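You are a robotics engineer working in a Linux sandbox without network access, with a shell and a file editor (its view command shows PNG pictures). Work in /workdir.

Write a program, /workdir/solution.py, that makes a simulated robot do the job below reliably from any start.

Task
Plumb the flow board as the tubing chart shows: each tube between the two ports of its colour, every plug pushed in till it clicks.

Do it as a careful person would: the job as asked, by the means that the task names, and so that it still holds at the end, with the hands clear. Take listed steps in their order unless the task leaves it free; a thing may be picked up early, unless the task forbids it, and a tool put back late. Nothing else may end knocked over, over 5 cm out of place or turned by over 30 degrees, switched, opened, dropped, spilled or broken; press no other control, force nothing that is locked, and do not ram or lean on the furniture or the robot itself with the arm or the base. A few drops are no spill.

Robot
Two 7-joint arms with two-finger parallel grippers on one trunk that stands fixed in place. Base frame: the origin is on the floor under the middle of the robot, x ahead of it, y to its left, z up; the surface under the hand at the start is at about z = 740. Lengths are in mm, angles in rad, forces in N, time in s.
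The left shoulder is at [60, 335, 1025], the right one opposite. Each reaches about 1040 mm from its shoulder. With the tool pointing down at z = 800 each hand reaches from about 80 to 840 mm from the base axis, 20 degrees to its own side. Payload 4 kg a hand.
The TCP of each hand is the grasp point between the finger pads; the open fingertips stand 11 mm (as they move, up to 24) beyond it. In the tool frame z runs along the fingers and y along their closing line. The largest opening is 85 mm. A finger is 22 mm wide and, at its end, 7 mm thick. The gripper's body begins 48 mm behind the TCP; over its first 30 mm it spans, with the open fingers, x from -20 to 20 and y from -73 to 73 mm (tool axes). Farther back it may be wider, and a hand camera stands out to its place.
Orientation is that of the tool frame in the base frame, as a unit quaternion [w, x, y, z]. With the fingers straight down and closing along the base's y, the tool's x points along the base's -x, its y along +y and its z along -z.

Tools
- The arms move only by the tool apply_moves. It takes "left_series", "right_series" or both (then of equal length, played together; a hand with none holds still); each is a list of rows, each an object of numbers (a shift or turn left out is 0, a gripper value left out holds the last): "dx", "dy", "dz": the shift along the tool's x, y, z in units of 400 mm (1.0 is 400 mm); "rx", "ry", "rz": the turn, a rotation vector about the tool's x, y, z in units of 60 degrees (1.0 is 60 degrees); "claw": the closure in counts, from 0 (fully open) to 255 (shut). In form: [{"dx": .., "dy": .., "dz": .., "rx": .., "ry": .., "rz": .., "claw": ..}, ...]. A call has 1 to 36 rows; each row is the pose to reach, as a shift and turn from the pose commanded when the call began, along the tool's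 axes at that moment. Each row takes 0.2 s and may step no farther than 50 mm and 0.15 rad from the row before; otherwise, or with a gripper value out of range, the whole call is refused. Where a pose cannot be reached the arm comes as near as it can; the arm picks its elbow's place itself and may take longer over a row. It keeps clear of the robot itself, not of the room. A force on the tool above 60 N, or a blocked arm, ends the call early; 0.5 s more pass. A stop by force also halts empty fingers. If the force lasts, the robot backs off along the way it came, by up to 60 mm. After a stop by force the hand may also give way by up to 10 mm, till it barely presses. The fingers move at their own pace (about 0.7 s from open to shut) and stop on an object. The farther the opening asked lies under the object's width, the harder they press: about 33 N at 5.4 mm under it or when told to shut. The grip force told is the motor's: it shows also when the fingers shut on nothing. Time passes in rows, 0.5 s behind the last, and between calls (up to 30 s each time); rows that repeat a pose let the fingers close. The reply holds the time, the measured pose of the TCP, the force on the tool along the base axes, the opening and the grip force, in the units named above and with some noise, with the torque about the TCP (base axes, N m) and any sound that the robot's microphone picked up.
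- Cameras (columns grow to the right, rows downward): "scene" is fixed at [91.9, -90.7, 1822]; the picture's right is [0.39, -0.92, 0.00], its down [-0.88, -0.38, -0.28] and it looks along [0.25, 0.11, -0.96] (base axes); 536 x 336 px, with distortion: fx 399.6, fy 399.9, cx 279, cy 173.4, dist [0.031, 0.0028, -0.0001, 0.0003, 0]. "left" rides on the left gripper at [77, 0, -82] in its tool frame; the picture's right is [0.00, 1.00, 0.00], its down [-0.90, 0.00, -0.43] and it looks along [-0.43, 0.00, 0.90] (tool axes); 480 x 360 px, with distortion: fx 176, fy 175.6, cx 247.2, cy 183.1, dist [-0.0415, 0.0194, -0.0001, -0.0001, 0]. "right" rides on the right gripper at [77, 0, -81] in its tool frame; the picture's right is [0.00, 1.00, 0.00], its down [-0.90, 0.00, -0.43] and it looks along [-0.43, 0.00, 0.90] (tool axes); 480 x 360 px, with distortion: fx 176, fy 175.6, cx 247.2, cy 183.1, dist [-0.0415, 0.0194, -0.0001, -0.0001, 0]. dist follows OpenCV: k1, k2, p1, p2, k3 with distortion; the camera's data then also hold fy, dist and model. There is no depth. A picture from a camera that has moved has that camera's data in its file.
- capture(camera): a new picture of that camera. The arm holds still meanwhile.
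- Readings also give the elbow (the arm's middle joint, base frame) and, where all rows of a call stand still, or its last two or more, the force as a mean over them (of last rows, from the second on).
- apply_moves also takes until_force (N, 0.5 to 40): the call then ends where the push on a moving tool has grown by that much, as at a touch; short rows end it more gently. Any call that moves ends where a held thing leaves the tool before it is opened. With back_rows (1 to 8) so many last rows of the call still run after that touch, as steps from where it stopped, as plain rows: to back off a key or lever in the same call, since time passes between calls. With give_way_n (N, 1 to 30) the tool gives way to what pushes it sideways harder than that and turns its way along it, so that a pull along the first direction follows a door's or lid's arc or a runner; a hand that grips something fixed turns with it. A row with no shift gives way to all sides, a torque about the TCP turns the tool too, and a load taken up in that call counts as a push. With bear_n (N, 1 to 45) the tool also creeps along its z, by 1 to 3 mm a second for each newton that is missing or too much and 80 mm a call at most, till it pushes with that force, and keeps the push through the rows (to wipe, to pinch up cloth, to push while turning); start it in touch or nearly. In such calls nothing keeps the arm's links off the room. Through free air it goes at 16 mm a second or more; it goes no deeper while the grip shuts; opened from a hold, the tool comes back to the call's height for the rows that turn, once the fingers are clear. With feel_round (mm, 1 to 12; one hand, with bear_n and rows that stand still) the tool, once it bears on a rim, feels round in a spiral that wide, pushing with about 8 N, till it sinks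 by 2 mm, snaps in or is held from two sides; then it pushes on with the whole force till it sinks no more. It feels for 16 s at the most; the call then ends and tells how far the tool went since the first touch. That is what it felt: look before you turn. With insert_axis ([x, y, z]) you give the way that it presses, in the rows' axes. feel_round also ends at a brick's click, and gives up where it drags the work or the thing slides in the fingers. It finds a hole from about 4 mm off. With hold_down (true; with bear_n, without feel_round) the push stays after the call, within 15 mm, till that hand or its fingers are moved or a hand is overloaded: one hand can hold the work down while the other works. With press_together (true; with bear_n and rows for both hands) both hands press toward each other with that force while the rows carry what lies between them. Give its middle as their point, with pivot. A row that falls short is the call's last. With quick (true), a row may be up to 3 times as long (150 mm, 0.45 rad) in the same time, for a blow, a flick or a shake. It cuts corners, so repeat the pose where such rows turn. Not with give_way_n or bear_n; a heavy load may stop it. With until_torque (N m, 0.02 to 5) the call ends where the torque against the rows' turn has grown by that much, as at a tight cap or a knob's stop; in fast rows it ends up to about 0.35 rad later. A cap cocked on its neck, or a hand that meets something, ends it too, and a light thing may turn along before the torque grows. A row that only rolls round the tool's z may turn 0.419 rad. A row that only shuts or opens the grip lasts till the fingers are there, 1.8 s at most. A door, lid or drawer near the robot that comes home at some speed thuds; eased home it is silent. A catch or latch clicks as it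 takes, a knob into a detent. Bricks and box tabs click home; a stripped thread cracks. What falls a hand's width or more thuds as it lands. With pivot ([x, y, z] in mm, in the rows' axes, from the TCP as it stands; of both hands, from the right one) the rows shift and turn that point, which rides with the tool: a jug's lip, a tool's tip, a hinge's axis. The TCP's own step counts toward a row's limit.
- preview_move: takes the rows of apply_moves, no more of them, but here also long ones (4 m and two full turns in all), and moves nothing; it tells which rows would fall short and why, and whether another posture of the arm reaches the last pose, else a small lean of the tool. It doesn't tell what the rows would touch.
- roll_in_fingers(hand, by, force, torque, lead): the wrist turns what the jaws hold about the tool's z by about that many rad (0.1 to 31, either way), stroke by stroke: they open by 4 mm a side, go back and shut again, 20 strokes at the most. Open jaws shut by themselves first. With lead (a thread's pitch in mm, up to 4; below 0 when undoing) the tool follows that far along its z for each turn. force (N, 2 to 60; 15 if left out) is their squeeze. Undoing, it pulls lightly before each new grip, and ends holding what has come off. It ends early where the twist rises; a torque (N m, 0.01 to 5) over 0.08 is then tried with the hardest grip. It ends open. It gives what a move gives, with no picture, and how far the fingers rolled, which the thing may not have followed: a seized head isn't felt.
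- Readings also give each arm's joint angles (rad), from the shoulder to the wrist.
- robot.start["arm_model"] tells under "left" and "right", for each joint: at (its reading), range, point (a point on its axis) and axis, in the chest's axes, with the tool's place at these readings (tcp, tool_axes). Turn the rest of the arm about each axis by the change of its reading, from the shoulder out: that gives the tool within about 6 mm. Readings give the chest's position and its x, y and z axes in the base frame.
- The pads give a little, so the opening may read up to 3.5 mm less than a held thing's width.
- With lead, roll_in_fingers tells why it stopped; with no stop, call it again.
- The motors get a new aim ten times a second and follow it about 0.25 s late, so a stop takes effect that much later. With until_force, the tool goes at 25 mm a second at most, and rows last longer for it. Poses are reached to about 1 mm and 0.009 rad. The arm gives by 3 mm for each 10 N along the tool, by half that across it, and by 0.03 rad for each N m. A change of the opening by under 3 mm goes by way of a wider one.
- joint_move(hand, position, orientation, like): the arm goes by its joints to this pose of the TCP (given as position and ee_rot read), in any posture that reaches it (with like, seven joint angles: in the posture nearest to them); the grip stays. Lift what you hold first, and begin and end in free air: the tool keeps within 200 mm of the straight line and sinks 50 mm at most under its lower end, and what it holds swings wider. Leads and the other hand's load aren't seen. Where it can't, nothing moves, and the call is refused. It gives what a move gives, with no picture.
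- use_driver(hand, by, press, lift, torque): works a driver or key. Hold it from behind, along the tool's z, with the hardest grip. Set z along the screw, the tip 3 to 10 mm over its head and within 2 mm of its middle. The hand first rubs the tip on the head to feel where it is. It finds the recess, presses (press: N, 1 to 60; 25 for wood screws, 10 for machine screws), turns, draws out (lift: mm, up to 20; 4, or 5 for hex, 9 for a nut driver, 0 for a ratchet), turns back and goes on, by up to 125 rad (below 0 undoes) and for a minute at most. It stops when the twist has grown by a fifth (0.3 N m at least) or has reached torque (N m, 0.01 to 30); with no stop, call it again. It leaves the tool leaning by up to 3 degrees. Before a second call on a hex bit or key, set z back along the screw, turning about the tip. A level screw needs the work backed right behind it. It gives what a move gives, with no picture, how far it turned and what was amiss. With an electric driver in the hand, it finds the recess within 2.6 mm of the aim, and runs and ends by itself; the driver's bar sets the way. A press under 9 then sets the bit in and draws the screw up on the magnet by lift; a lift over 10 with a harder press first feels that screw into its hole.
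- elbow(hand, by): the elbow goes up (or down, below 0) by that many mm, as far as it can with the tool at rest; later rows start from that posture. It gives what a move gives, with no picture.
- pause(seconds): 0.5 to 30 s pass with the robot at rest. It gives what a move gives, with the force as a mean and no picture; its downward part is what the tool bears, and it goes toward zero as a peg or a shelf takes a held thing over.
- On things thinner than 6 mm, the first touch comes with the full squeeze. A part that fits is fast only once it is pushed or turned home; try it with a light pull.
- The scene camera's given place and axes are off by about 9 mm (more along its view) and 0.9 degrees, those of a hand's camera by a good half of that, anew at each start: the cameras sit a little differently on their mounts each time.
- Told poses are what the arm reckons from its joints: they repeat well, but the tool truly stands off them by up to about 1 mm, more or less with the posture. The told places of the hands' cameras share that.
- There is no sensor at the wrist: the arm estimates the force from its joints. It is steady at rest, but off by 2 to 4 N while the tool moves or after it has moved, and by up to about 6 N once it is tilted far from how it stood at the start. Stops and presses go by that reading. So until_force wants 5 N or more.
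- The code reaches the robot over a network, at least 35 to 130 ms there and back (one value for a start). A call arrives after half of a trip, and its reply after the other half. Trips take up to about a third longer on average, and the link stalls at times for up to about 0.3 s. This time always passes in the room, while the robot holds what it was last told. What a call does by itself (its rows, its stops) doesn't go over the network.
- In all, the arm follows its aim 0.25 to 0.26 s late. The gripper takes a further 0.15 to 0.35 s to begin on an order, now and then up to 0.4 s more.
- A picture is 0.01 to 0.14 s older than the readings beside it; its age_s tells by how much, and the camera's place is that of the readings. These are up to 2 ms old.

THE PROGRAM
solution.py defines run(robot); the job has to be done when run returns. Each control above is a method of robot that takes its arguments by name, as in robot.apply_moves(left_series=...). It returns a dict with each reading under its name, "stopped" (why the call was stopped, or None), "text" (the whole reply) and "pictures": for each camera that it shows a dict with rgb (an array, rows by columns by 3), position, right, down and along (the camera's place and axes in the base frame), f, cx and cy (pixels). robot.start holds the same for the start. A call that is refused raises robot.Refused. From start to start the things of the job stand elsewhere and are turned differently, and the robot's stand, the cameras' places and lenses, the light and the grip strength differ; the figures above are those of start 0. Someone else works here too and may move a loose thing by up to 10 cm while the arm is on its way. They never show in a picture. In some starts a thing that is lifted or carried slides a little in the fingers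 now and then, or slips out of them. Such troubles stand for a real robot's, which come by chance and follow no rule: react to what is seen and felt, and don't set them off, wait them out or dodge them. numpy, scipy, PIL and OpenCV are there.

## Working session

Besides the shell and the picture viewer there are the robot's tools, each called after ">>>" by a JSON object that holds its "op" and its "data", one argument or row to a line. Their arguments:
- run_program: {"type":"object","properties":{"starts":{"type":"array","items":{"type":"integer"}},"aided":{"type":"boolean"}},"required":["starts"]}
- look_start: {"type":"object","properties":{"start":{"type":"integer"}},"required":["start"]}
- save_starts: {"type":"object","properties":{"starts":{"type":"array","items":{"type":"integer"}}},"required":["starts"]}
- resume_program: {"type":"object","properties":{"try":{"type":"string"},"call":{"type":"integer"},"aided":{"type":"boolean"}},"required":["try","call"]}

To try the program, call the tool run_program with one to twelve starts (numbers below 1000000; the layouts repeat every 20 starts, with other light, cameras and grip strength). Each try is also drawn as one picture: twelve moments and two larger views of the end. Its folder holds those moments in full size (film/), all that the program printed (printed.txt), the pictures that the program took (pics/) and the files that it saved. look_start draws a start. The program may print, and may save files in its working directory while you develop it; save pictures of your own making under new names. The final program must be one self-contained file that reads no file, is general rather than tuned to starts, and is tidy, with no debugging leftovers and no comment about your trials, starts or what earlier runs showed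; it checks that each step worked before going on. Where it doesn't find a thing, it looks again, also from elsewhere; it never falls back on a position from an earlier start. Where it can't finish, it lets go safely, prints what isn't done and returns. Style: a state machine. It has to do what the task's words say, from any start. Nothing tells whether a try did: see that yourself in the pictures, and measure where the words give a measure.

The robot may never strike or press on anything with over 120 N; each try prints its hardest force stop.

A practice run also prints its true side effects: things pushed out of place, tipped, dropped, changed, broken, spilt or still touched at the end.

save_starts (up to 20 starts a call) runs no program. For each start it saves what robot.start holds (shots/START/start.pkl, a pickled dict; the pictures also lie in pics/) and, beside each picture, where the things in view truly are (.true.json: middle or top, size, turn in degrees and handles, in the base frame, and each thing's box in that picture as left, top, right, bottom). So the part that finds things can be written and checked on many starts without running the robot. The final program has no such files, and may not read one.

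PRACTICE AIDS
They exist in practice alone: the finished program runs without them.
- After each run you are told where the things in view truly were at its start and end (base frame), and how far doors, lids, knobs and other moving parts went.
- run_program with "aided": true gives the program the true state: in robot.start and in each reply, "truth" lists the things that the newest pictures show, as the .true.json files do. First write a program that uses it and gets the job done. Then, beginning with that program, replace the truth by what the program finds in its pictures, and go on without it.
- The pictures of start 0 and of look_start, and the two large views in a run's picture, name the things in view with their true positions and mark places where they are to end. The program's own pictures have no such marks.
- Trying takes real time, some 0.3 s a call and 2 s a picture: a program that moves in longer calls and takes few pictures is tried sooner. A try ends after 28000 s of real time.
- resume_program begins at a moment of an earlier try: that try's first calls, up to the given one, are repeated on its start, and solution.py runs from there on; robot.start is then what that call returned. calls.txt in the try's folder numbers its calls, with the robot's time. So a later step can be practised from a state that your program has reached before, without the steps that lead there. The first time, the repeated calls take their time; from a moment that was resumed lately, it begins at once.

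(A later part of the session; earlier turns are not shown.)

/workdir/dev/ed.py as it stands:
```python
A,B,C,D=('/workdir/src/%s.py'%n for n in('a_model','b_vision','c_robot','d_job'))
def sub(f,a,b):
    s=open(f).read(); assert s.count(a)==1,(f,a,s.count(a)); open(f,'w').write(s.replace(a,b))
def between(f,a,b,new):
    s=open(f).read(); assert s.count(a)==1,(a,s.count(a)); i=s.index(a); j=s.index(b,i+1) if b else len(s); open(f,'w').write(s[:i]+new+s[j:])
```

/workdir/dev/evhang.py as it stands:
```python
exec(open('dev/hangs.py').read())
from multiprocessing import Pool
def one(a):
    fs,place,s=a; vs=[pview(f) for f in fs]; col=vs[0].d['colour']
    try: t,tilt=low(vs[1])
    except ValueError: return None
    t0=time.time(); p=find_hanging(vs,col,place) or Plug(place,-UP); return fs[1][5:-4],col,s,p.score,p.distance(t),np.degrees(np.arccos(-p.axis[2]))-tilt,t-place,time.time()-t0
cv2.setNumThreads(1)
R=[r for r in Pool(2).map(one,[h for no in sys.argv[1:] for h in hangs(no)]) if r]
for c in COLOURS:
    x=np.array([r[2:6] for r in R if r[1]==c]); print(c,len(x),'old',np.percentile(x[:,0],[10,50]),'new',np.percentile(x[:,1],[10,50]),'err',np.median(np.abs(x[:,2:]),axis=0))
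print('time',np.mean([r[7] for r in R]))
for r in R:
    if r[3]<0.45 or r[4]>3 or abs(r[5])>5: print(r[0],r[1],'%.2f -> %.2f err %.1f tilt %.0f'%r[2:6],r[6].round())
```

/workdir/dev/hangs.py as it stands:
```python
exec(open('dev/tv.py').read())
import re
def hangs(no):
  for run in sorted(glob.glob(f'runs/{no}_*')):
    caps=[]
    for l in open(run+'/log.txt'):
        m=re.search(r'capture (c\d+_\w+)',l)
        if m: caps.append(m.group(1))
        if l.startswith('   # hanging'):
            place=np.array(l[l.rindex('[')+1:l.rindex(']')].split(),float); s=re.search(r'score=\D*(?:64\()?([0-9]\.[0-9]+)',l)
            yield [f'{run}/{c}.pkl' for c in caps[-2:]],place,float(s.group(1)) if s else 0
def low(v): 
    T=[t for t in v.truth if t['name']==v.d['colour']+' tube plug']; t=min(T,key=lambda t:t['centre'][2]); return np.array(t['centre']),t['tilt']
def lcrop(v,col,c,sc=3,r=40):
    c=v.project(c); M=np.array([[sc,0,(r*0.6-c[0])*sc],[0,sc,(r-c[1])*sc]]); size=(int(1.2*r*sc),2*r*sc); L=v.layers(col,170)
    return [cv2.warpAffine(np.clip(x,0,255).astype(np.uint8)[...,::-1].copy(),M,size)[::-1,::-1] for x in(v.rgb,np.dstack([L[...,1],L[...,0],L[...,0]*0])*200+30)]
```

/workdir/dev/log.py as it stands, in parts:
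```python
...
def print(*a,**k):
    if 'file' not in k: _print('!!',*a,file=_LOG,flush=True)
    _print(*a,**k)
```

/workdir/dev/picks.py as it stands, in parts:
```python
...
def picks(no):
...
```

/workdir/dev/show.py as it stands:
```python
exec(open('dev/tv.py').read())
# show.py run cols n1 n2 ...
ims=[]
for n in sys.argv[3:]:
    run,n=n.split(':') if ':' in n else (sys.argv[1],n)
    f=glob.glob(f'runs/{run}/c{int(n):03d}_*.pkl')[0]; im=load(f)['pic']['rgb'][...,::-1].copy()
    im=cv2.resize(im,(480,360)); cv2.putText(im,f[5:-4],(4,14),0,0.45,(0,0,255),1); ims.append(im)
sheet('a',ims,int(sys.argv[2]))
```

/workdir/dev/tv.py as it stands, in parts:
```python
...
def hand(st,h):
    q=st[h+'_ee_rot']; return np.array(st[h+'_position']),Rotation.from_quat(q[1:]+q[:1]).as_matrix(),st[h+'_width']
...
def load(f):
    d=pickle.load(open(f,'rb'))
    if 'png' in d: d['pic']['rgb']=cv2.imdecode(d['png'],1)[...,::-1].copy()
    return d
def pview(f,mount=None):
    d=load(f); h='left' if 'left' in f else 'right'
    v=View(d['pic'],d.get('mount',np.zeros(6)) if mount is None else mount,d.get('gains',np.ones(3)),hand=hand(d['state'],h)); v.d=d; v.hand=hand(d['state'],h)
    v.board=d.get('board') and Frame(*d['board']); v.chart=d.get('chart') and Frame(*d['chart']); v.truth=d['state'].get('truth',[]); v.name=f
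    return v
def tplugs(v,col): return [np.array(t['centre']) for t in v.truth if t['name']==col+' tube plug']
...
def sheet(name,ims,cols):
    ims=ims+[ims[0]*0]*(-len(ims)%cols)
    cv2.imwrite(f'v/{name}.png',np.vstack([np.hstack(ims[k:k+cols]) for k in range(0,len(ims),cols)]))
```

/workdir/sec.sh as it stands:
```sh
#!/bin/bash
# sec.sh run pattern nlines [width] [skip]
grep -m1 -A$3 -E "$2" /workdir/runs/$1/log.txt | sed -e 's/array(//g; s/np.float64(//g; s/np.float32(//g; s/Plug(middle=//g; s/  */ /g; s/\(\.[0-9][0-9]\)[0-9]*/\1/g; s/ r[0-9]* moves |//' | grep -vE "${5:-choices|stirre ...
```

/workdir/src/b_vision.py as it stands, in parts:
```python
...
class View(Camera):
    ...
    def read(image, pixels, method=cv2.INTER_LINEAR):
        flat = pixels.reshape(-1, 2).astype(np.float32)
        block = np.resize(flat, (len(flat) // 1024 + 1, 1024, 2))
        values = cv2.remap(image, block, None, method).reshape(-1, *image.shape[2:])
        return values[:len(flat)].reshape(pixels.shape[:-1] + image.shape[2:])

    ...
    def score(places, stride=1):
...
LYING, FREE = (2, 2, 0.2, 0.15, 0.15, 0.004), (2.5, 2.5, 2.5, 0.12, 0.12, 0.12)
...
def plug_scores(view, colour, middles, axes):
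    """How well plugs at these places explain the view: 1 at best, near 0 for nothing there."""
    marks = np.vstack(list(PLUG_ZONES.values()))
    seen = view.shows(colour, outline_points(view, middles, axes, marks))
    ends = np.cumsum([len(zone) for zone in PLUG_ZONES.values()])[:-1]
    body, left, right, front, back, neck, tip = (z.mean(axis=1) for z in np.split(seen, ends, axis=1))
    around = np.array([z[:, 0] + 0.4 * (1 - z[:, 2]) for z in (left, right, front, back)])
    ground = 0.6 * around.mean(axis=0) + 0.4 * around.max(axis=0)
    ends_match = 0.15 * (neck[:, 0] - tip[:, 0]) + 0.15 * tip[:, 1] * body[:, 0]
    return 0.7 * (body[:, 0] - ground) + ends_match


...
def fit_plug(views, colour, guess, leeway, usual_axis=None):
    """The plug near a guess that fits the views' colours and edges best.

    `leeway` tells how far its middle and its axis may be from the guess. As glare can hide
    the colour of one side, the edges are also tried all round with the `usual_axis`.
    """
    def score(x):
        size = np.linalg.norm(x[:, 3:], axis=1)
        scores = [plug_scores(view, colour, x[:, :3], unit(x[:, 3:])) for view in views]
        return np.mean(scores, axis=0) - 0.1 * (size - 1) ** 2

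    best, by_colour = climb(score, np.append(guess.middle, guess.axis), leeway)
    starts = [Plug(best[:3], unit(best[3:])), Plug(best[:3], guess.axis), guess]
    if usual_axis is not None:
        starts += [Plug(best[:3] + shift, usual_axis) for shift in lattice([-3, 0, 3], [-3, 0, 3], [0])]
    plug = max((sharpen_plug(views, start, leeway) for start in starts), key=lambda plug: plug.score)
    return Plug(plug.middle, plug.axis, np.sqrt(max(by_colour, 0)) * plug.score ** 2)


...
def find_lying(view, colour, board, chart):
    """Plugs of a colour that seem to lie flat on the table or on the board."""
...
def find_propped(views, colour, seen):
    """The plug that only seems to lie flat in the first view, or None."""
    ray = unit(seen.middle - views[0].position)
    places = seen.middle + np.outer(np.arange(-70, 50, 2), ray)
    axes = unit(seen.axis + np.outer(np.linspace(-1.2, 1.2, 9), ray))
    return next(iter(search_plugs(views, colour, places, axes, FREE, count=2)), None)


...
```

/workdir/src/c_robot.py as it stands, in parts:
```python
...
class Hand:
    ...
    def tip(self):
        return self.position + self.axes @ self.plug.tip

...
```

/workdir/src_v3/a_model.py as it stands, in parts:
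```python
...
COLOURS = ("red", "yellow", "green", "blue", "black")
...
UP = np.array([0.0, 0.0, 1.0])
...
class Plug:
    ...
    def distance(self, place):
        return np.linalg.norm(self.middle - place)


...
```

```bash
cd /workdir && cat > dev/tr.py <<'E'
exec(open('dev/tv.py').read())
run,col,a,b=sys.argv[1],sys.argv[2],int(sys.argv[3]),int(sys.argv[4]); last=None
for f in sorted(glob.glob(f'runs/{run}/c*.pkl')):
    n=int(f.split('/c')[1][:3])
    if a<=n<=b:
        d=pickle.load(open(f,'rb')); s=' '.join('%s t%d y%d'%(np.array(t['centre'],int),t['tilt'],t['yaw']) for t in d['state']['truth'] if t['name']==col+' tube plug')
        if s!=last: print(n,d['step'],d['state']['time'],s)
        last=s
E
python dev/tr.py 022_start13 yellow 200 460; python dev/show.py 022_start13 3 210 232 246 249 252 300
```

```text
201 PICK_UP 348.3 [516 -94 747] t90 y2 [ 545 -408  747] t90 y-178
210 PICK_UP 367.2 [ 500  -53 1067] t89 y29 [480 -45 791] t18 y-89
213 CATCH 374.2 [ 400  -96 1260] t115 y-87 [ 427 -180  968] t10 y-88
215 CATCH 375.7 [ 400  -96 1260] t115 y-87 [ 381 -122  962] t7 y-91
217 CATCH 378.7 [ 400  -96 1260] t115 y-87 [ 395 -136  962] t2 y-90
219 CATCH 380.2 [ 400  -96 1260] t115 y-87 [ 396 -136  962] t2 y-90
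221 CATCH 382.6 [ 400  -96 1260] t115 y-87 [ 396 -138  962] t2 y-89
223 CATCH 387.2 [ 400  -96 1260] t115 y-87 [ 397 -138  962] t2 y-89
232 CATCH 398.8 [ 400  -96 1260] t115 y-87 [ 398 -138  962] t3 y-90
240 CATCH 418.5 [ 403   58 1023] t151 y-88 [ 400   92 1238] t30 y-85
249 CATCH 429.4 [ 402   59 1023] t148 y-88 [ 400   92 1238] t30 y-85
252 PLUG_IN 437.8 [396  19 835] t171 y-65 [394 183 881] t3 y-106
261 PLUG_IN 446.8 [397  22 805] t171 y-65 [394 183 881] t3 y-106
271 PLUG_IN 477.6 [396  21 836] t169 y-68 [394 182 880] t3 y-106
282 PLUG_IN 491.7 [397  21 804] t169 y-69 [394 182 880] t3 y-106
296 CATCH 531.0 [404  61 994] t72 y54 [ 400   92 1238] t30 y-86
307 CATCH 551.4 [403  60 994] t72 y54 [ 400   91 1238] t30 y-86
311 CATCH 555.3 [403  59 994] t72 y54 [ 399   91 1238] t30 y-86
323 PICK_UP 582.9 [374 306 747] t90 y-66 [392 426 747] t90 y-136
335 PICK_UP 609.5 [ 420  329 1063] t43 y-149 [448 372 841] t85 y41
338 CATCH 618.0 [ 398   92 1237] t29 y168 [ 434   79 1014] t89 y49
344 CATCH 628.1 [ 398   92 1237] t29 y168 [ 427  108 1013] t90 y70
347 CATCH 633.1 [ 398   91 1237] t29 y168 [ 433   78 1013] t89 y51
351 CATCH 637.0 [ 398   92 1237] t29 y168 [ 433   78 1013] t89 y51
353 CATCH 643.7 [ 398   92 1237] t29 y168 [ 398  132 1022] t90 y-5
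356 CATCH 648.7 [ 398   91 1237] t29 y168 [ 427   81 1012] t89 y46
362 CATCH 658.6 [ 398   92 1237] t29 y168 [ 427   81 1012] t89 y46
366 CATCH 662.5 [ 398   91 1237] t29 y168 [ 427   81 1012] t89 y46
368 CATCH 667.6 [ 398   92 1237] t29 y168 [ 427   81 1012] t89 y46
379 CATCH 688.9 [ 399   92 1238] t29 y169 [ 427   81 1012] t89 y46
381 CATCH 690.4 [ 400   92 1238] t29 y169 [ 427   81 1012] t89 y46
383 CATCH 692.8 [ 399   92 1238] t29 y169 [ 427   81 1012] t89 y46
385 CATCH 698.7 [ 399   92 1238] t29 y169 [ 423  108 1012] t91 y66
388 CATCH 704.1 [ 399   92 1238] t29 y169 [ 430   80 1012] t89 y50
394 CATCH 714.5 [ 399   92 1238] t29 y169 [ 395  134 1023] t90 y-4
397 CATCH 719.5 [ 399   92 1238] t29 y169 [ 427   82 1012] t89 y47
403 CATCH 730.3 [ 399   92 1238] t29 y169 [ 429   87 1012] t89 y52
419 PICK_UP 774.1 [391 387 747] t90 y-150 [400 336 747] t90 y50
431 PICK_UP 797.8 [ 367  429 1067] t90 y-150 [390 410 828] t74 y119
435 CATCH 811.6 [ 399  104 1257] t65 y10 [ 372   89 1020] t84 y-68
```

View /workdir/v/a.png

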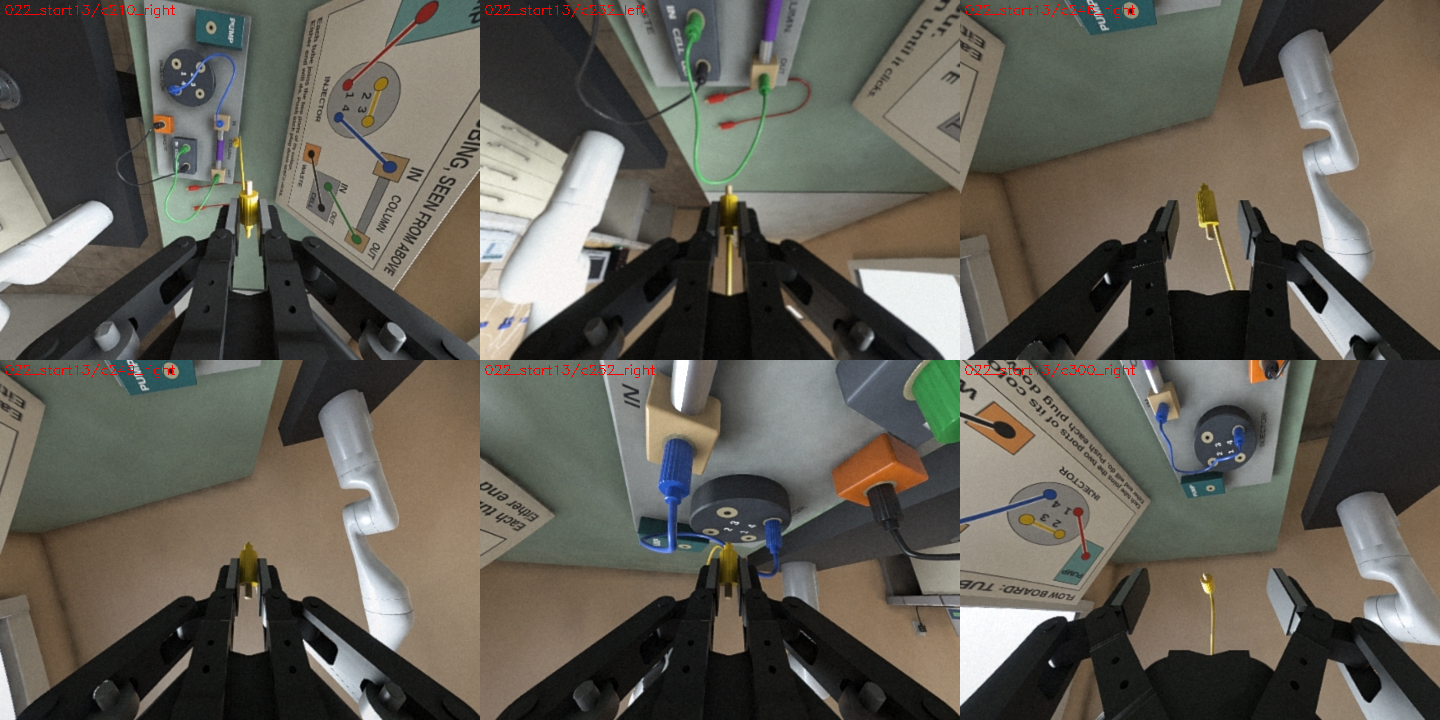

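```bash
cd /workdir && cat dev/picks.py; cat > /tmp/t.py <<'E'
exec(open('dev/hangs.py').read())
ims=[]
for f in ('runs/022_start13/c201_right.pkl','runs/022_start13/c205_right.pkl','runs/021_start16/c346_right.pkl','runs/021_start16/c349_right.pkl'):
    v=pview(f); t=min(tplugs(v,'yellow'),key=lambda p:np.linalg.norm(p[:2]-v.hand[0][:2])); ims+=lcrop(v,'yellow',t,5,40)
sheet('a',ims,4)
E
python /tmp/t.py; grep -A12 -m1 "== PICK_UP yellow" runs/022_start13/log.txt | grep choices | sed -e 's/array(//g; s/np.float64(//g; s/np.float32(//g; s/  */ /g'
```

```text
exec(open('dev/tv.py').read())
import re
def picks(no):
  for run in sorted(glob.glob(f'runs/{no}_*')):
    caps=[]
    for l in open(run+'/log.txt'):
        m=re.search(r'capture (c\d+_\w+)',l)
        if m: caps.append(m.group(1))
        if l.startswith('   # fit'):
            nums=[np.array(eval(x)) for x in re.findall(r'array\((\[.*?\])\)',l)]
            yield [f'{run}/{c}.pkl' for c in caps[-2:]],Plug(nums[0],unit(nums[1]*[1,1,0]))
 # choices [([516., -95., 748.]), 0.77))] [([516., -95., 748.]), (1, -48), 0, 0.82))]
 # choices [([ 543., -407., 748.]), 0.69))] [([ 543., -407., 748.]), (1, -48), 0, 0.79))]
 # choices [([515., -95., 748.]), 0.67))] [([515., -95., 748.]), (-1, 0), 0, 0.61))]
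 # choices [([ 531., -330., 748.]), 0.3))] [([ 531., -330., 748.]), (1, -48), 0, 0.52))]
 # choices [([ 521., -225., 747.]), 0.27))] [([ 521., -225., 747.]), (-1, 0), 0, 0.27))]
 # choices [([ 515., -100., 748.]), 0.52))] [([ 515., -100., 748.]), (-1, 0), 0, 0.46))]
```

View /workdir/v/a.png

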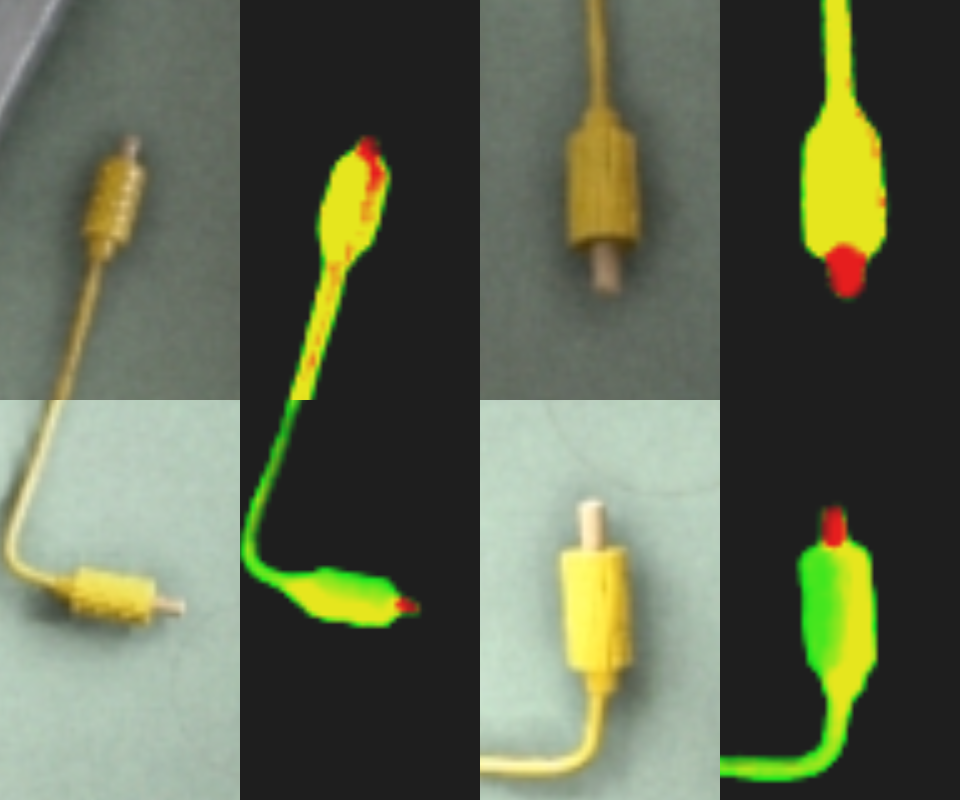

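```bash
cd /workdir && cat > /tmp/e.py <<'E'
exec(open('dev/ed.py').read())
sub(B,'''    ends_match = 0.15 * (neck[:, 0] - tip[:, 0]) + 0.15 * tip[:, 1] * body[:, 0]
''','''    right_way = neck[:, 0] - tip[:, 0]
    ends_match = 0.15 * (np.minimum(right_way, 5 * right_way + 0.5) + tip[:, 1] * (1 - tip[:, 0]) * body[:, 0])
''')
E
python /tmp/e.py; cat > dev/evpick.py <<'E'
exec(open('dev/picks.py').read())
from multiprocessing import Pool
def one(a):
    fs,g=a; vs=[pview(f) for f in fs]; col=vs[0].d['colour']
    if vs[0].hand[0][2]<880: return None
    T=[t for t in vs[1].truth if t['name']==col+' tube plug']
    if not T: return None
    t=min(T,key=lambda t:np.linalg.norm(t['centre']-g.middle)); c=np.array(t['centre'])
    L=[p for p in find_lying(vs[0],col,vs[0].board,vs[0].chart) if p.distance(g.middle)<15]
    if not L: return (fs[1][5:-4],col,0,0,99,0,99,0,t['tilt'],0)
    flat=fit_plug(vs,col,L[0],LYING); pr=find_propped(vs,col,L[0]) or Plug(c*0,UP)
    rev=fit_plug(vs,col,Plug(flat.middle-4*flat.axis,-flat.axis),LYING)
    return fs[1][5:-4],col,L[0].score,flat.score,flat.distance(c),pr.score,pr.distance(c),pr.axis@flat.axis,t['tilt'],rev.score
cv2.setNumThreads(1)
R=[r for r in Pool(2).map(one,[h for no in sys.argv[1:] for h in picks(no)]) if r]
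for c in COLOURS:
    x=np.array([r[2:] for r in R if r[1]==c]); print(c,len(x),'above',np.percentile(x[:,0],[0,10,50]),'flat',np.percentile(x[:,1],[0,10,50]),'err',np.percentile(x[:,2],[50,90]),'rev',np.percentile(x[:,7],[50,100]))
for r in R:
    if r[3]<0.5 or r[4]>3 or r[5]>r[3]+0.1 or r[9]>r[3]-0.15: print(r[0],r[1],'above %.2f flat %.2f err %.1f | propped %.2f err %.1f dot %.2f tilt %d | rev %.2f'%r[2:])
E
OMP_NUM_THREADS=1 python dev/evpick.py 021 022
```

```text
red 20 above [0.75 0.81 0.93] flat [0.8  0.84 0.94] err [1.14 1.88] rev [0.65 0.77]
yellow 37 above [0.52 0.65 0.77] flat [0.59 0.67 0.78] err [1.31 3.7 ] rev [0.47 0.54]
green 24 above [0.63 0.73 0.81] flat [0.74 0.76 0.83] err [1.35 2.02] rev [0.53 0.59]
blue 24 above [0.67 0.74 0.91] flat [0.69 0.81 0.9 ] err [1.14 2.61] rev [0.59 0.7 ]
black 25 above [0.69 0.72 0.81] flat [0.55 0.66 0.76] err [1.34 2.62] rev [0.47 0.59]
021_start1/c044_left black above 0.69 flat 0.67 err 2.7 | propped 0.72 err 2.8 dot 1.00 tilt 90 | rev 0.59
021_start1/c220_right yellow above 0.86 flat 0.93 err 3.6 | propped 0.94 err 4.1 dot 1.00 tilt 90 | rev 0.48
021_start11/c158_right blue above 0.90 flat 0.88 err 4.5 | propped 0.89 err 4.0 dot 1.00 tilt 90 | rev 0.54
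021_start11/c268_right red above 0.94 flat 0.99 err 3.1 | propped 0.99 err 3.2 dot 1.00 tilt 90 | rev 0.68
021_start14/c273_right yellow above 0.80 flat 0.69 err 9.6 | propped 0.86 err 4.7 dot 0.88 tilt 112 | rev 0.52
021_start16/c044_left black above 0.74 flat 0.64 err 0.9 | propped 0.66 err 1.1 dot 1.00 tilt 90 | rev 0.50
021_start16/c371_right yellow above 0.83 flat 0.59 err 1.5 | propped 0.63 err 1.3 dot 0.98 tilt 85 | rev 0.52
021_start3/c045_left black above 0.72 flat 0.71 err 0.5 | propped 0.87 err 5.3 dot 0.98 tilt 90 | rev 0.44
021_start4/c362_right red above 0.78 flat 0.80 err 1.3 | propped 0.80 err 1.6 dot 1.00 tilt 90 | rev 0.69
021_start6/c044_left black above 0.76 flat 0.81 err 3.2 | propped 0.81 err 3.2 dot 1.00 tilt 90 | rev 0.42
021_start6/c375_left yellow above 0.77 flat 0.75 err 3.8 | propped 0.71 err 3.8 dot 1.00 tilt 90 | rev 0.46
021_start7/c205_right yellow above 0.81 flat 0.84 err 6.2 | propped 0.86 err 6.1 dot 1.00 tilt 89 | rev 0.45
022_start14/c222_right yellow above 0.70 flat 0.60 err 1.0 | propped 0.70 err 1.0 dot 1.00 tilt 82 | rev 0.47
022_start18/c045_left black above 0.77 flat 0.75 err 3.1 | propped 0.79 err 3.4 dot 1.00 tilt 90 | rev 0.48
022_start19/c208_right yellow above 0.81 flat 0.91 err 6.6 | propped 0.82 err 9.6 dot 0.99 tilt 90 | rev 0.51
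022_start3/c203_right blue above 0.89 flat 0.84 err 0.3 | propped 0.94 err 0.1 dot 1.00 tilt 90 | rev 0.59
```

```bash
cd /workdir && cat > /tmp/e.py <<'E'
exec(open('dev/ed.py').read())
sub(B,'''    return Plug(plug.middle, plug.axis, np.sqrt(max(by_colour, 0)) * plug.score ** 2)
''','''    by_colour = min(by_colour, score(np.append(plug.middle, plug.axis)[None])[0] + 0.2)
    return Plug(plug.middle, plug.axis, np.sqrt(max(by_colour, 0)) * plug.score ** 2)
''')
E
python /tmp/e.py; OMP_NUM_THREADS=1 python dev/evpick.py 021 022 | head -5;  OMP_NUM_THREADS=1 python dev/evhang.py 022
```

```text
red 20 above [0.75 0.81 0.93] flat [0.8  0.84 0.94] err [1.14 1.88] rev [0.46 0.64]
yellow 37 above [0.52 0.65 0.77] flat [0.58 0.67 0.78] err [1.31 3.7 ] rev [0.24 0.44]
green 24 above [0.63 0.73 0.81] flat [0.74 0.76 0.83] err [1.35 2.02] rev [0.39 0.49]
blue 24 above [0.67 0.74 0.91] flat [0.69 0.81 0.9 ] err [1.14 2.61] rev [0.36 0.52]
black 25 above [0.69 0.72 0.81] flat [0.55 0.66 0.76] err [1.34 2.62] rev [0.1  0.39]
red 14 old [0.68 0.84] new [0.68 0.84] err [1.41 1.13]
yellow 35 old [0.32 0.69] new [0.3  0.68] err [1.46 0.89]
green 12 old [0.82 0.87] new [0.78 0.88] err [1.1  0.81]
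blue 15 old [0.63 0.82] new [0.61 0.82] err [1.26 0.45]
black 15 old [0.58 0.73] new [0.59 0.72] err [1.   0.84]
time 2.268496343067714
022_start13/c244_right yellow 0.42 -> 0.29 err 5.7 tilt -121 [ 3.  8. 48.]
022_start13/c360_right yellow 0.31 -> 0.31 err 12.2 tilt -29 [-4.  2. -2.]
022_start13/c366_right yellow 0.35 -> 0.31 err 5.8 tilt -34 [ 4. -8.  4.]
022_start13/c439_right yellow 0.14 -> 0.11 err 9.7 tilt -10 [-28.  39.  45.]
022_start13/c445_right yellow 0.26 -> 0.14 err 4.2 tilt -20 [-28.  39.  45.]
022_start13/c451_right yellow 0.00 -> 0.00 err 65.7 tilt -84 [-28.  39.  45.]
022_start25/c251_left yellow 0.40 -> 0.40 err 2.9 tilt -2 [-1.  3. 17.]
022_start32/c169_left blue 0.82 -> 0.82 err 3.4 tilt 1 [ 6.  1. -7.]
```

```bash
cd /workdir && ./sec.sh 022_start3 "== PICK_UP black" 60 200 | head -48; echo; ./sec.sh 022_start14 "== PICK_UP yellow" 75 200 "stirred|176.0|preview" | cut -c1-170
```

```text
== PICK_UP black after call 36
37 t65.8 L [333.9, 181.7, 1070.0] h-0 r0 l0 F[0, 0, 1] w85.3 g0 q[0.7, 0.0, 0.2, 1.8, 0.0, 1.4, -0.5] | R [334.2, -398.1, 1069.7] h-0 r-0 l-0 F[2, -2, 0] w85.3 g0 q[-0.2, -0.1, 0.0, 1.8, 0.0, 1.4, 0.2
38 t67.7 L [333.4, 180.8, 1070.1] h0 r-0 l0 F[0, 0, 1] w85.3 g0 q[0.7, 0.0, 0.2, 1.8, -0.0, 1.4, -0.5] | R [333.8, -398.7, 1071.0] h0 r0 l-0 F[2, -2, -1] w85.3 g0 q[-0.2, -0.1, 0.0, 1.8, -0.0, 1.4, 0.
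39 t67.7 r60 capture c039_left
40 t67.7 r60 capture c040_right
41 t76.6 L [364.4, 134.6, 917.0] h70 r0 l-0 F[0, 0, 2] w60.3 g0 q[0.8, 0.3, 0.3, 2.0, -0.1, 0.9, -1.7] 
42 t76.6 r79 capture c042_left
43 t76.6 r84 preview_move | L [364.4, 134.6, 917.0] h70 r0 l-0 F[0, 0, 2] w60.3 g0 q[0.8, 0.3, 0.3, 2.0, -0.1, 0.9, -1.7] ['every row is in reach']
44 t84.8 L [357.8, 201.1, 841.1] h194 r0 l-34 F[-1, 0, 3] w60.3 g0 q[0.8, 0.9, 1.0, 1.8, -0.7, 1.6, -2.8] 
45 t86.0 L [362.9, 202.4, 819.4] h194 r0 l-48 F[0, 0, 2] w60.3 g0 q[0.6, 1.1, 0.9, 1.6, -0.7, 1.8, -2.8] 
46 t86.0 r87 capture c046_left
 # fit [346.13, 198.04, 747.14]), axis=[-0.97, -0.24, -0.01]), score=0.68)) (1, -48) 0
 # propped [345.31, 197.8 , 743.5 ]), axis=[-0.97, -0.24, -0.07]), score=0.72))
47 t89.0 L [362.9, 201.9, 795.1] h194 r-0 l-48 F[0, -2, 1] w23.2 g0 q[0.6, 1.1, 0.9, 1.6, -0.8, 1.7, -2.8] 
48 t90.8 L [363.4, 202.2, 764.8] h194 r0 l-48 F[-1, 0, 3] w23.2 g0 q[0.6, 1.2, 0.8, 1.6, -0.8, 1.7, -2.8] {'until_force': 10} 
49 t92.1 L [363.4, 202.2, 764.8] h194 r0 l-48 F[-1, 1, 2] w13.6 g34 q[0.6, 1.2, 0.8, 1.6, -0.8, 1.7, -2.8] 
 # held [-1.24, 0. , 25.02]), axis=[ 0.66, -0. , 0.75]), score=0.0) True
50 t96.3 L [396.1, 211.4, 1087.3] h130 r0 l-0 F[0, 0, 0] w13.6 g34 q[1.2, 0.2, 1.1, 1.6, -0.1, 1.4, -2.4] 
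51 t96.3 r99 capture c051_left
== CATCH black after call 51
52 REFUSED joint_move was refused: it found no way there; nothing moved
!! catch (black): joint_move was refused: it found no way there; nothing moved
== RECOVER black after call 52
53 t97.3 R [333.8, -398.8, 1071.0] h0 r0 l-0 F[2, -4, 1] w85.3 g0 q[-0.2, -0.1, 0.0, 1.8, -0.0, 1.4, 0.3] 
54 t98.3 R [334.0, -398.4, 1069.4] h-0 r0 l0 F[1, -3, 0] w85.3 g0 q[-0.2, -0.1, 0.0, 1.8, -0.0, 1.4, 0.3] 
== CATCH black after call 54
55 REFUSED joint_move was refused: it found no way there; nothing moved
!! catch (black): joint_move was refused: it found no way there; nothing moved
== RECOVER black after call 55
56 t99.2 R [334.1, -398.4, 1069.5] h-0 r0 l-0 F[1, -3, 0] w85.3 g0 q[-0.2, -0.1, 0.0, 1.8, -0.0, 1.4, 0.3] 
57 t100.1 R [334.1, -398.3, 1069.5] h-0 r-0 l-0 F[1, -1, 0] w85.3 g0 q[-0.2, -0.1, 0.0, 1.8, 0.0, 1.4, 0.2] 
== PUT_DOWN black after call 57
58 t105.1 L [334.0, 216.6, 1001.5] h90 r0 l-0 F[0, 1, 2] w13.6 g35 q[1.2, 0.0, 0.9, 2.0, -0.0, 1.1, -1.9] ['heard: thud']
59 t107.9 L [334.4, 321.1, 795.1] h90 r-0 l-0 F[0, 1, 2] w13.6 g34 q[0.5, 0.5, 0.6, 2.4, -0.7, 0.4, -0.9] 
60 t109.0 L [334.3, 321.2, 795.1] h90 r-0 l-0 F[1, 0, 2] w29.5 g0 q[0.5, 0.5, 0.6, 2.4, -0.7, 0.4, -0.9] 
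61 t111.0 L [334.1, 361.5, 975.4] h90 r-0 l-0 F[0, -1, 1] w29.5 g0 q[0.9, -0.0, 1.0, 2.1, 0.0, 1.0, -1.5] 
62 t114.4 L [333.2, 181.5, 1069.6] h-0 r0 l0 F[-1, 2, 0] w29.5 g0 q[1.2, -0.0, 0.7, 1.8, 0.0, 1.4, -0.5] 
63 t117.2 r118 joint_move | L [334.2, 181.5, 1069.6] h0 r0 l0 F[2, 2, 0] w29.5 g0 q[1.2, -0.0, 0.7, 1.8, 0.0, 1.4, -0.5] 
== CHOOSE_TUBE black after call 63
== PICK_UP black after call 63
64 t118.1 L [334.2, 181.6, 1070.8] h0 r0 l0 F[1, 1, 2] w29.5 g0 q[1.2, -0.0, 0.7, 1.8, 0.0, 1.4, -0.5] | R [334.0, -398.5, 1070.5] h0 r-0 l0 F[2, -2, -2] w85.3 g0 q[-0.2, -0.1, 0.0, 1.8, 0.0, 1.4, 0.2
65 t120.8 r119 joint_move | L [334.1, 181.5, 1069.5] h0 r0 l0 F[0, 2, 1] w29.5 g0 q[1.2, -0.0, 0.7, 1.8, 0.0, 1.4, -0.5] 
66 t122.5 L [334.1, 181.6, 1070.7] h0 r0 l0 F[1, 2, 1] w85.3 g0 q[1.2, -0.0, 0.7, 1.8, 0.0, 1.4, -0.5] | R [332.8, -398.5, 1070.5] h-0 r0 l-0 F[4, -1, -2] w85.3 g0 q[-0.2, -0.1, 0.0, 1.8, -0.0, 1.4, 0
67 t122.5 r121 capture c067_left
68 t122.5 r121 capture c068_right

== PICK_UP yellow after call 212
213 t350.8 L [360.4, 229.0, 1069.8] h0 r-0 l0 F[0, 0, -1] w30.4 g0 q[2.3, -0.7, 1.2, 1.8, 0.6, 1.7, -1.2] | R [360.4, -352.0, 1070.1] h-0 r0 l0 F[0, 1, 1] w29.6 g0 q[0.1,
214 t356.7 r409 joint_move | L [360.7, 228.5, 1070.2] h-0 r-0 l-0 F[0, 0, 1] w30.4 g0 q[0.5, 0.0, 0.2, 1.8, -0.0, 1.4, -0.3] ['hardest press of base, trunk or arm so far:
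215 t359.1 L [360.7, 228.5, 1069.7] h0 r-0 l0 F[0, 0, 1] w84.6 g0 q[0.5, 0.0, 0.2, 1.8, -0.0, 1.4, -0.3] | R [359.9, -352.5, 1070.5] h0 r-0 l-0 F[0, 0, 0] w85.0 g0 q[0.1,
216 t359.1 r410 capture c216_left
217 t359.1 r411 capture c217_right
 # choices [([ 468., -206., 747.]), 0.44))] [([ 468., -206., 747.]), (-1, 0), -30, -0.64))]
 # choices [([ 466., -188., 765.]), 0.24))] [([ 466., -188., 765.]), (-1, 0), 0, -0.21))]
 # choices [([ 488., -215., 747.]), 0.18))] [([ 488., -215., 747.]), (-1, 0), 0, -0.3))]
 # choices [([ 492., -212., 747.]), 0.63))] [([ 492., -212., 747.]), (-1, 0), 0, 0.22))]
 # choices [([ 466., -196., 747.]), 0.63))] []
 # choices [([ 492., -291., 747.]), 0.31))] [([ 492., -291., 747.]), (1, -48), 0, 0.57))]
 # choices [([ 459., -237., 747.]), 0.3))] []
218 t367.4 R [492.2, -291.2, 916.3] h-70 r-0 l-0 F[-1, 0, 1] w60.5 g0 q[0.3, 0.4, 0.3, 1.8, -0.1, 1.0, -1.2] ['hardest press of base, trunk or arm so far: 84 N', 'stops s
219 t367.4 r421 capture c219_right
 # choices [([ 491., -211., 747.]), 0.71)), ([ 466., -196., 747.]), 0.58))] [([ 491., -211., 747.]), (-1, 0), 0, 0.26))]
221 t374.0 R [488.9, -212.8, 821.5] h-142 r0 l-0 F[0, -1, 1] w60.5 g0 q[0.6, 0.6, 0.5, 1.8, -0.4, 0.8, -2.3] ['hardest press of base, trunk or arm so far: 84 N', 'stops s
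222 t374.0 r428 capture c222_right
 # fit [ 491.5 , -212.21, 748.24]), axis=[ 0.74, 0.66, -0.17]), score=0.65)) (-1, 0) 0
 # propped [ 491.54, -212.16, 748.38]), axis=[ 0.73, 0.66, -0.17]), score=0.68))
223 t376.6 R [490.3, -213.8, 797.1] h-139 r-0 l0 F[0, 0, 2] w23.0 g0 q[0.6, 0.7, 0.5, 1.9, -0.5, 0.7, -2.3] ['hardest press of base, trunk or arm so far: 84 N', 'stops so
224 t378.4 R [490.9, -213.3, 777.9] h-138 r-0 l-0 F[-1, 0, 3] w23.0 g0 q[0.6, 0.7, 0.4, 1.9, -0.5, 0.7, -2.2] {'until_force': 10} ['hardest press of base, trunk or arm so
225 t379.8 R [490.5, -213.3, 777.9] h-138 r-0 l0 F[0, 0, 0] w0.0 g26 q[0.6, 0.7, 0.4, 1.9, -0.5, 0.7, -2.2] ['hardest press of base, trunk or arm so far: 84 N', 'stops so
!! pick_up (yellow): the right hand shut to 0.0 mm, not on a plug
== RECOVER yellow after call 225
226 t380.5 L [360.6, 228.3, 1069.9] h0 r-0 l0 F[0, 0, -1] w84.6 g0 q[0.5, 0.0, 0.2, 1.8, -0.0, 1.4, -0.3] ['hardest press of base, trunk or arm so far: 84 N', 'stops so f
227 t381.5 L [360.6, 228.3, 1069.9] h-0 r-0 l-0 F[1, 0, -1] w84.6 g0 q[0.5, 0.0, 0.2, 1.8, -0.0, 1.4, -0.3] ['hardest press of base, trunk or arm so far: 84 N', 'stops so
228 t382.8 R [490.6, -213.2, 778.2] h-138 r-0 l-0 F[0, 0, 0] w30.0 g0 q[0.6, 0.7, 0.4, 1.9, -0.5, 0.7, -2.2] ['hardest press of base, trunk or arm so far: 84 N', 'stops s
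229 t385.0 R [490.3, -252.8, 958.4] h-138 r-0 l0 F[0, 1, 0] w30.0 g0 q[0.6, 0.4, 0.6, 1.7, -0.3, 1.1, -2.3] ['hardest press of base, trunk or arm so far: 84 N', 'stops so
230 t389.6 R [360.2, -351.7, 1069.6] h0 r-0 l-0 F[1, 1, 0] w30.0 g0 q[0.3, -0.0, 0.4, 1.8, 0.0, 1.4, 0.1] ['hardest press of base, trunk or arm so far: 84 N', 'stops so f
== CHOOSE_TUBE yellow after call 230
== PICK_UP yellow after call 230
231 t390.5 L [360.5, 228.0, 1070.0] h0 r0 l-0 F[0, 0, -1] w84.6 g0 q[0.5, 0.0, 0.2, 1.8, 0.0, 1.4, -0.3] | R [360.8, -351.4, 1070.0] h0 r-0 l0 F[0, 2, 0] w30.0 g0 q[0.3, 
232 t392.2 L [359.8, 228.8, 1070.3] h-0 r0 l0 F[1, 0, 0] w84.6 g0 q[0.5, 0.0, 0.2, 1.8, -0.0, 1.4, -0.3] | R [361.2, -351.9, 1070.4] h-0 r0 l-0 F[0, 1, 1] w85.0 g0 q[0.3,
233 t392.2 r443 capture c233_left
234 t392.2 r444 capture c234_right
 # choices [([ 467., -203., 747.]), 0.49))] [([ 467., -203., 747.]), (-1, 0), -30, -0.5))]
 # choices [([ 492., -207., 747.]), 0.19))] [([ 492., -207., 747.]), (-1, 0), 0, -0.41))]
 # choices [([ 466., -189., 764.]), 0.15))] [([ 466., -189., 764.]), (-1, 0), 0, -0.19))]
 # choices [([ 496., -210., 747.]), 0.73))] [([ 496., -210., 747.]), (-1, 0), 0, 0.08))]
 # choices [([ 466., -196., 747.]), 0.64))] [([ 466., -196., 747.]), (-1, 0), -30, -0.75))]
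 # choices [([ 492., -290., 748.]), 0.28))] [([ 492., -290., 748.]), (1, -48), 0, 0.54))]
 # choices [([ 491., -271., 747.]), 0.25))] [([ 491., -271., 747.]), (1, -48), 0, 0.4))]
235 t400.5 R [491.0, -289.3, 916.7] h-70 r-0 l0 F[0, -1, 1] w60.1 g0 q[0.4, 0.5, 0.5, 1.8, -0.3, 1.0, -1.1] ['hardest press of base, trunk or arm so far: 84 N', 'stops so
236 t400.5 r455 capture c236_right
 # choices [([ 495., -210., 748.]), 0.74)), ([ 465., -195., 748.]), 0.64))] [([ 495., -210., 748.]), (-1, 0), 0, 0.05))]
238 t406.8 R [492.7, -211.3, 821.4] h-140 r0 l0 F[0, -1, 1] w60.1 g0 q[0.7, 0.7, 0.7, 1.8, -0.6, 0.8, -2.2] ['hardest press of base, trunk or arm so far: 84 N', 'stops so
239 t406.8 r462 capture c239_right
 # fit [ 495.34, -210.23, 747.86]), axis=[ 0.75, 0.66, -0.06]), score=0.64)) (-1, 0) 0
 # propped [ 495.4, -210.2, 747.9]), axis=[ 0.74, 0.67, -0.08]), score=0.66))
240 t409.0 R [493.8, -212.0, 796.8] h-139 r0 l-0 F[-1, -1, 2] w23.0 g0 q[0.7, 0.7, 0.7, 1.8, -0.6, 0.8, -2.1] ['hardest press of base, trunk or arm so far: 84 N', 'stops 
241 t411.0 R [497.5, -209.8, 773.6] h-139 r-0 l0 F[-1, 0, 0] w23.0 g0 q[0.7, 0.8, 0.6, 1.8, -0.7, 0.7, -2.1] {'until_force': 10} ['hardest press of base, trunk or arm so 
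242 t412.4 R [498.4, -210.4, 777.0] h-139 r0 l0 F[-2, 0, 6] w0.0 g26 q[0.7, 0.8, 0.6, 1.8, -0.7, 0.7, -2.1] ['hardest press of base, trunk or arm so far: 84 N', 'stops so
!! pick_up (yellow): the right hand shut to 0.0 mm, not on a plug
== RECOVER yellow after call 242
243 t413.1 L [360.1, 228.9, 1070.2] h-0 r0 l0 F[1, 0, -1] w84.6 g0 q[0.5, 0.0, 0.2, 1.8, -0.0, 1.4, -0.3] ['hardest press of base, trunk or arm so far: 84 N', 'stops so f
244 t414.1 L [360.7, 228.7, 1070.3] h-0 r0 l0 F[1, 1, 0] w84.6 g0 q[0.5, 0.0, 0.2, 1.8, -0.0, 1.4, -0.3] ['hardest press of base, trunk or arm so far: 84 N', 'stops so fa
245 t415.7 R [498.4, -210.4, 777.2] h-139 r0 l0 F[-2, 0, 0] w30.0 g0 q[0.7, 0.8, 0.6, 1.8, -0.7, 0.7, -2.1] ['hardest press of base, trunk or arm so far: 84 N', 'stops so
246 t417.8 R [496.6, -250.4, 954.7] h-139 r0 l0 F[0, -1, 1] w30.0 g0 q[0.7, 0.5, 0.8, 1.7, -0.4, 1.1, -2.2] ['hardest press of base, trunk or arm so far: 84 N', 'stops so
247 t422.6 R [361.2, -352.5, 1069.2] h0 r-0 l-0 F[2, 0, -2] w30.0 g0 q[0.5, -0.0, 0.6, 1.8, 0.0, 1.4, 0.1] ['hardest press of base, trunk or arm so far: 84 N', 'stops so 
248 t425.4 r475 joint_move | R [360.8, -351.1, 1069.6] h0 r-0 l-0 F[0, -1, 0] w30.0 g0 q[0.2, -0.0, 0.2, 1.8, 0.0, 1.4, 0.1] ['hardest press of base, trunk or arm so far:
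== CHOOSE_TUBE yellow after call 248
== PICK_UP yellow after call 248
249 t426.4 L [360.5, 227.6, 1070.0] h-0 r-0 l-0 F[1, -1, 0] w84.6 g0 q[0.5, 0.0, 0.2, 1.8, -0.0, 1.4, -0.3] | R [360.5, -352.3, 1070.8] h-0 r0 l0 F[0, 0, 0] w30.0 g0 q[0.
250 t428.0 L [360.4, 228.7, 1069.3] h0 r0 l0 F[1, -1, 0] w84.6 g0 q[0.5, 0.0, 0.2, 1.8, -0.0, 1.4, -0.3] | R [360.5, -351.3, 1069.1] h-0 r-0 l-0 F[0, 0, 0] w85.0 g0 q[0.2
251 t428.0 r477 capture c251_left
252 t428.0 r478 capture c252_right
 # choices [([ 466., -202., 747.]), 0.45))] [([ 466., -202., 747.]), (-1, 0), -30, -0.91))]
 # choices [([ 467., -185., 765.]), 0.2))] [([ 467., -185., 765.]), (-1, 0), 0, -0.13))]
 # choices [([ 493., -212., 748.]), 0.74))] [([ 493., -212., 748.]), (-1, 0), 0, -0.17))]
 # choices [([ 465., -196., 748.]), 0.52))] []
 # choices [([ 484., -262., 747.]), 0.33))] [([ 484., -262., 747.]), (1, -48), 0, 0.33))]
 # choices [([ 488., -299., 747.]), 0.31))] [([ 488., -299., 747.]), (-1, 0), 0, 0.27))]
253 t435.9 R [483.9, -261.0, 917.2] h-70 r-0 l0 F[-2, -1, 1] w60.5 g0 q[0.4, 0.4, 0.3, 1.8, -0.1, 1.0, -1.2] ['hardest press of base, trunk or arm so far: 84 N', 'stops s
```

```bash
cd /workdir && for f in runs/*/log.txt; do if grep -q "hardest press" $f; then echo $f; grep -m1 -B12 "hardest press" $f | grep -E '^[0-9]+ t' | tail -5 | cut -c1-300; fi; done; grep -h "heard" runs/02[012]*/log.txt | grep -o "heard: [a-z, ]*" | sort | uniq -c
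```

```text
runs/022_start14/log.txt
151 t243.8 r277 moves | L [350.0, -130.4, 812.0] h70 r1 l42 F[-1, 4, 5] w13.7 g36 q[3.1, -1.2, 1.9, 1.9, 0.9, 0.5, -2.6]  
152 t245.0 r278 moves | L [350.7, -130.8, 811.0] h70 r-0 l42 F[1, 1, 3] w30.4 g0 q[3.1, -1.2, 1.9, 1.9, 1.0, 0.4, -2.6]  
153 t246.9 r279 moves | L [373.2, -28.3, 966.1] h70 r0 l42 F[0, 0, 2] w30.4 g0 q[2.7, -1.1, 1.5, 1.9, 0.7, 0.9, -2.5]  
154 t249.9 r281 moves | L [360.2, 228.8, 1069.6] h0 r0 l-0 F[1, 0, 0] w30.4 g0 q[2.4, -0.8, 1.1, 1.8, 0.7, 1.8, -1.3] | R [360.6, -352.1, 1070.1] h0 r0 l-0 F[1, 0, 0] w30.4 g0 q[0.1, -0.0, 0.2, 1.8, 0.0, 1.4, 0.1]  
155 t251.8 r282 joint_move | L [349.5, 238.9, 1098.3] h-0 r-2 l-3 F[0, 0, 0] w30.4 g0 q[2.2, -0.7, 1.0, 1.8, 0.7, 1.7, -1.2]  ['the left upper arm leant on something, up to 39 N', 'hardest press of base, trunk or arm so far: 36 N', 'stops so far: 1', 'stopped (left hand): the arm was blocked (upper 
      3 heard: pop
    270 heard: snap
      2 heard: thud
```

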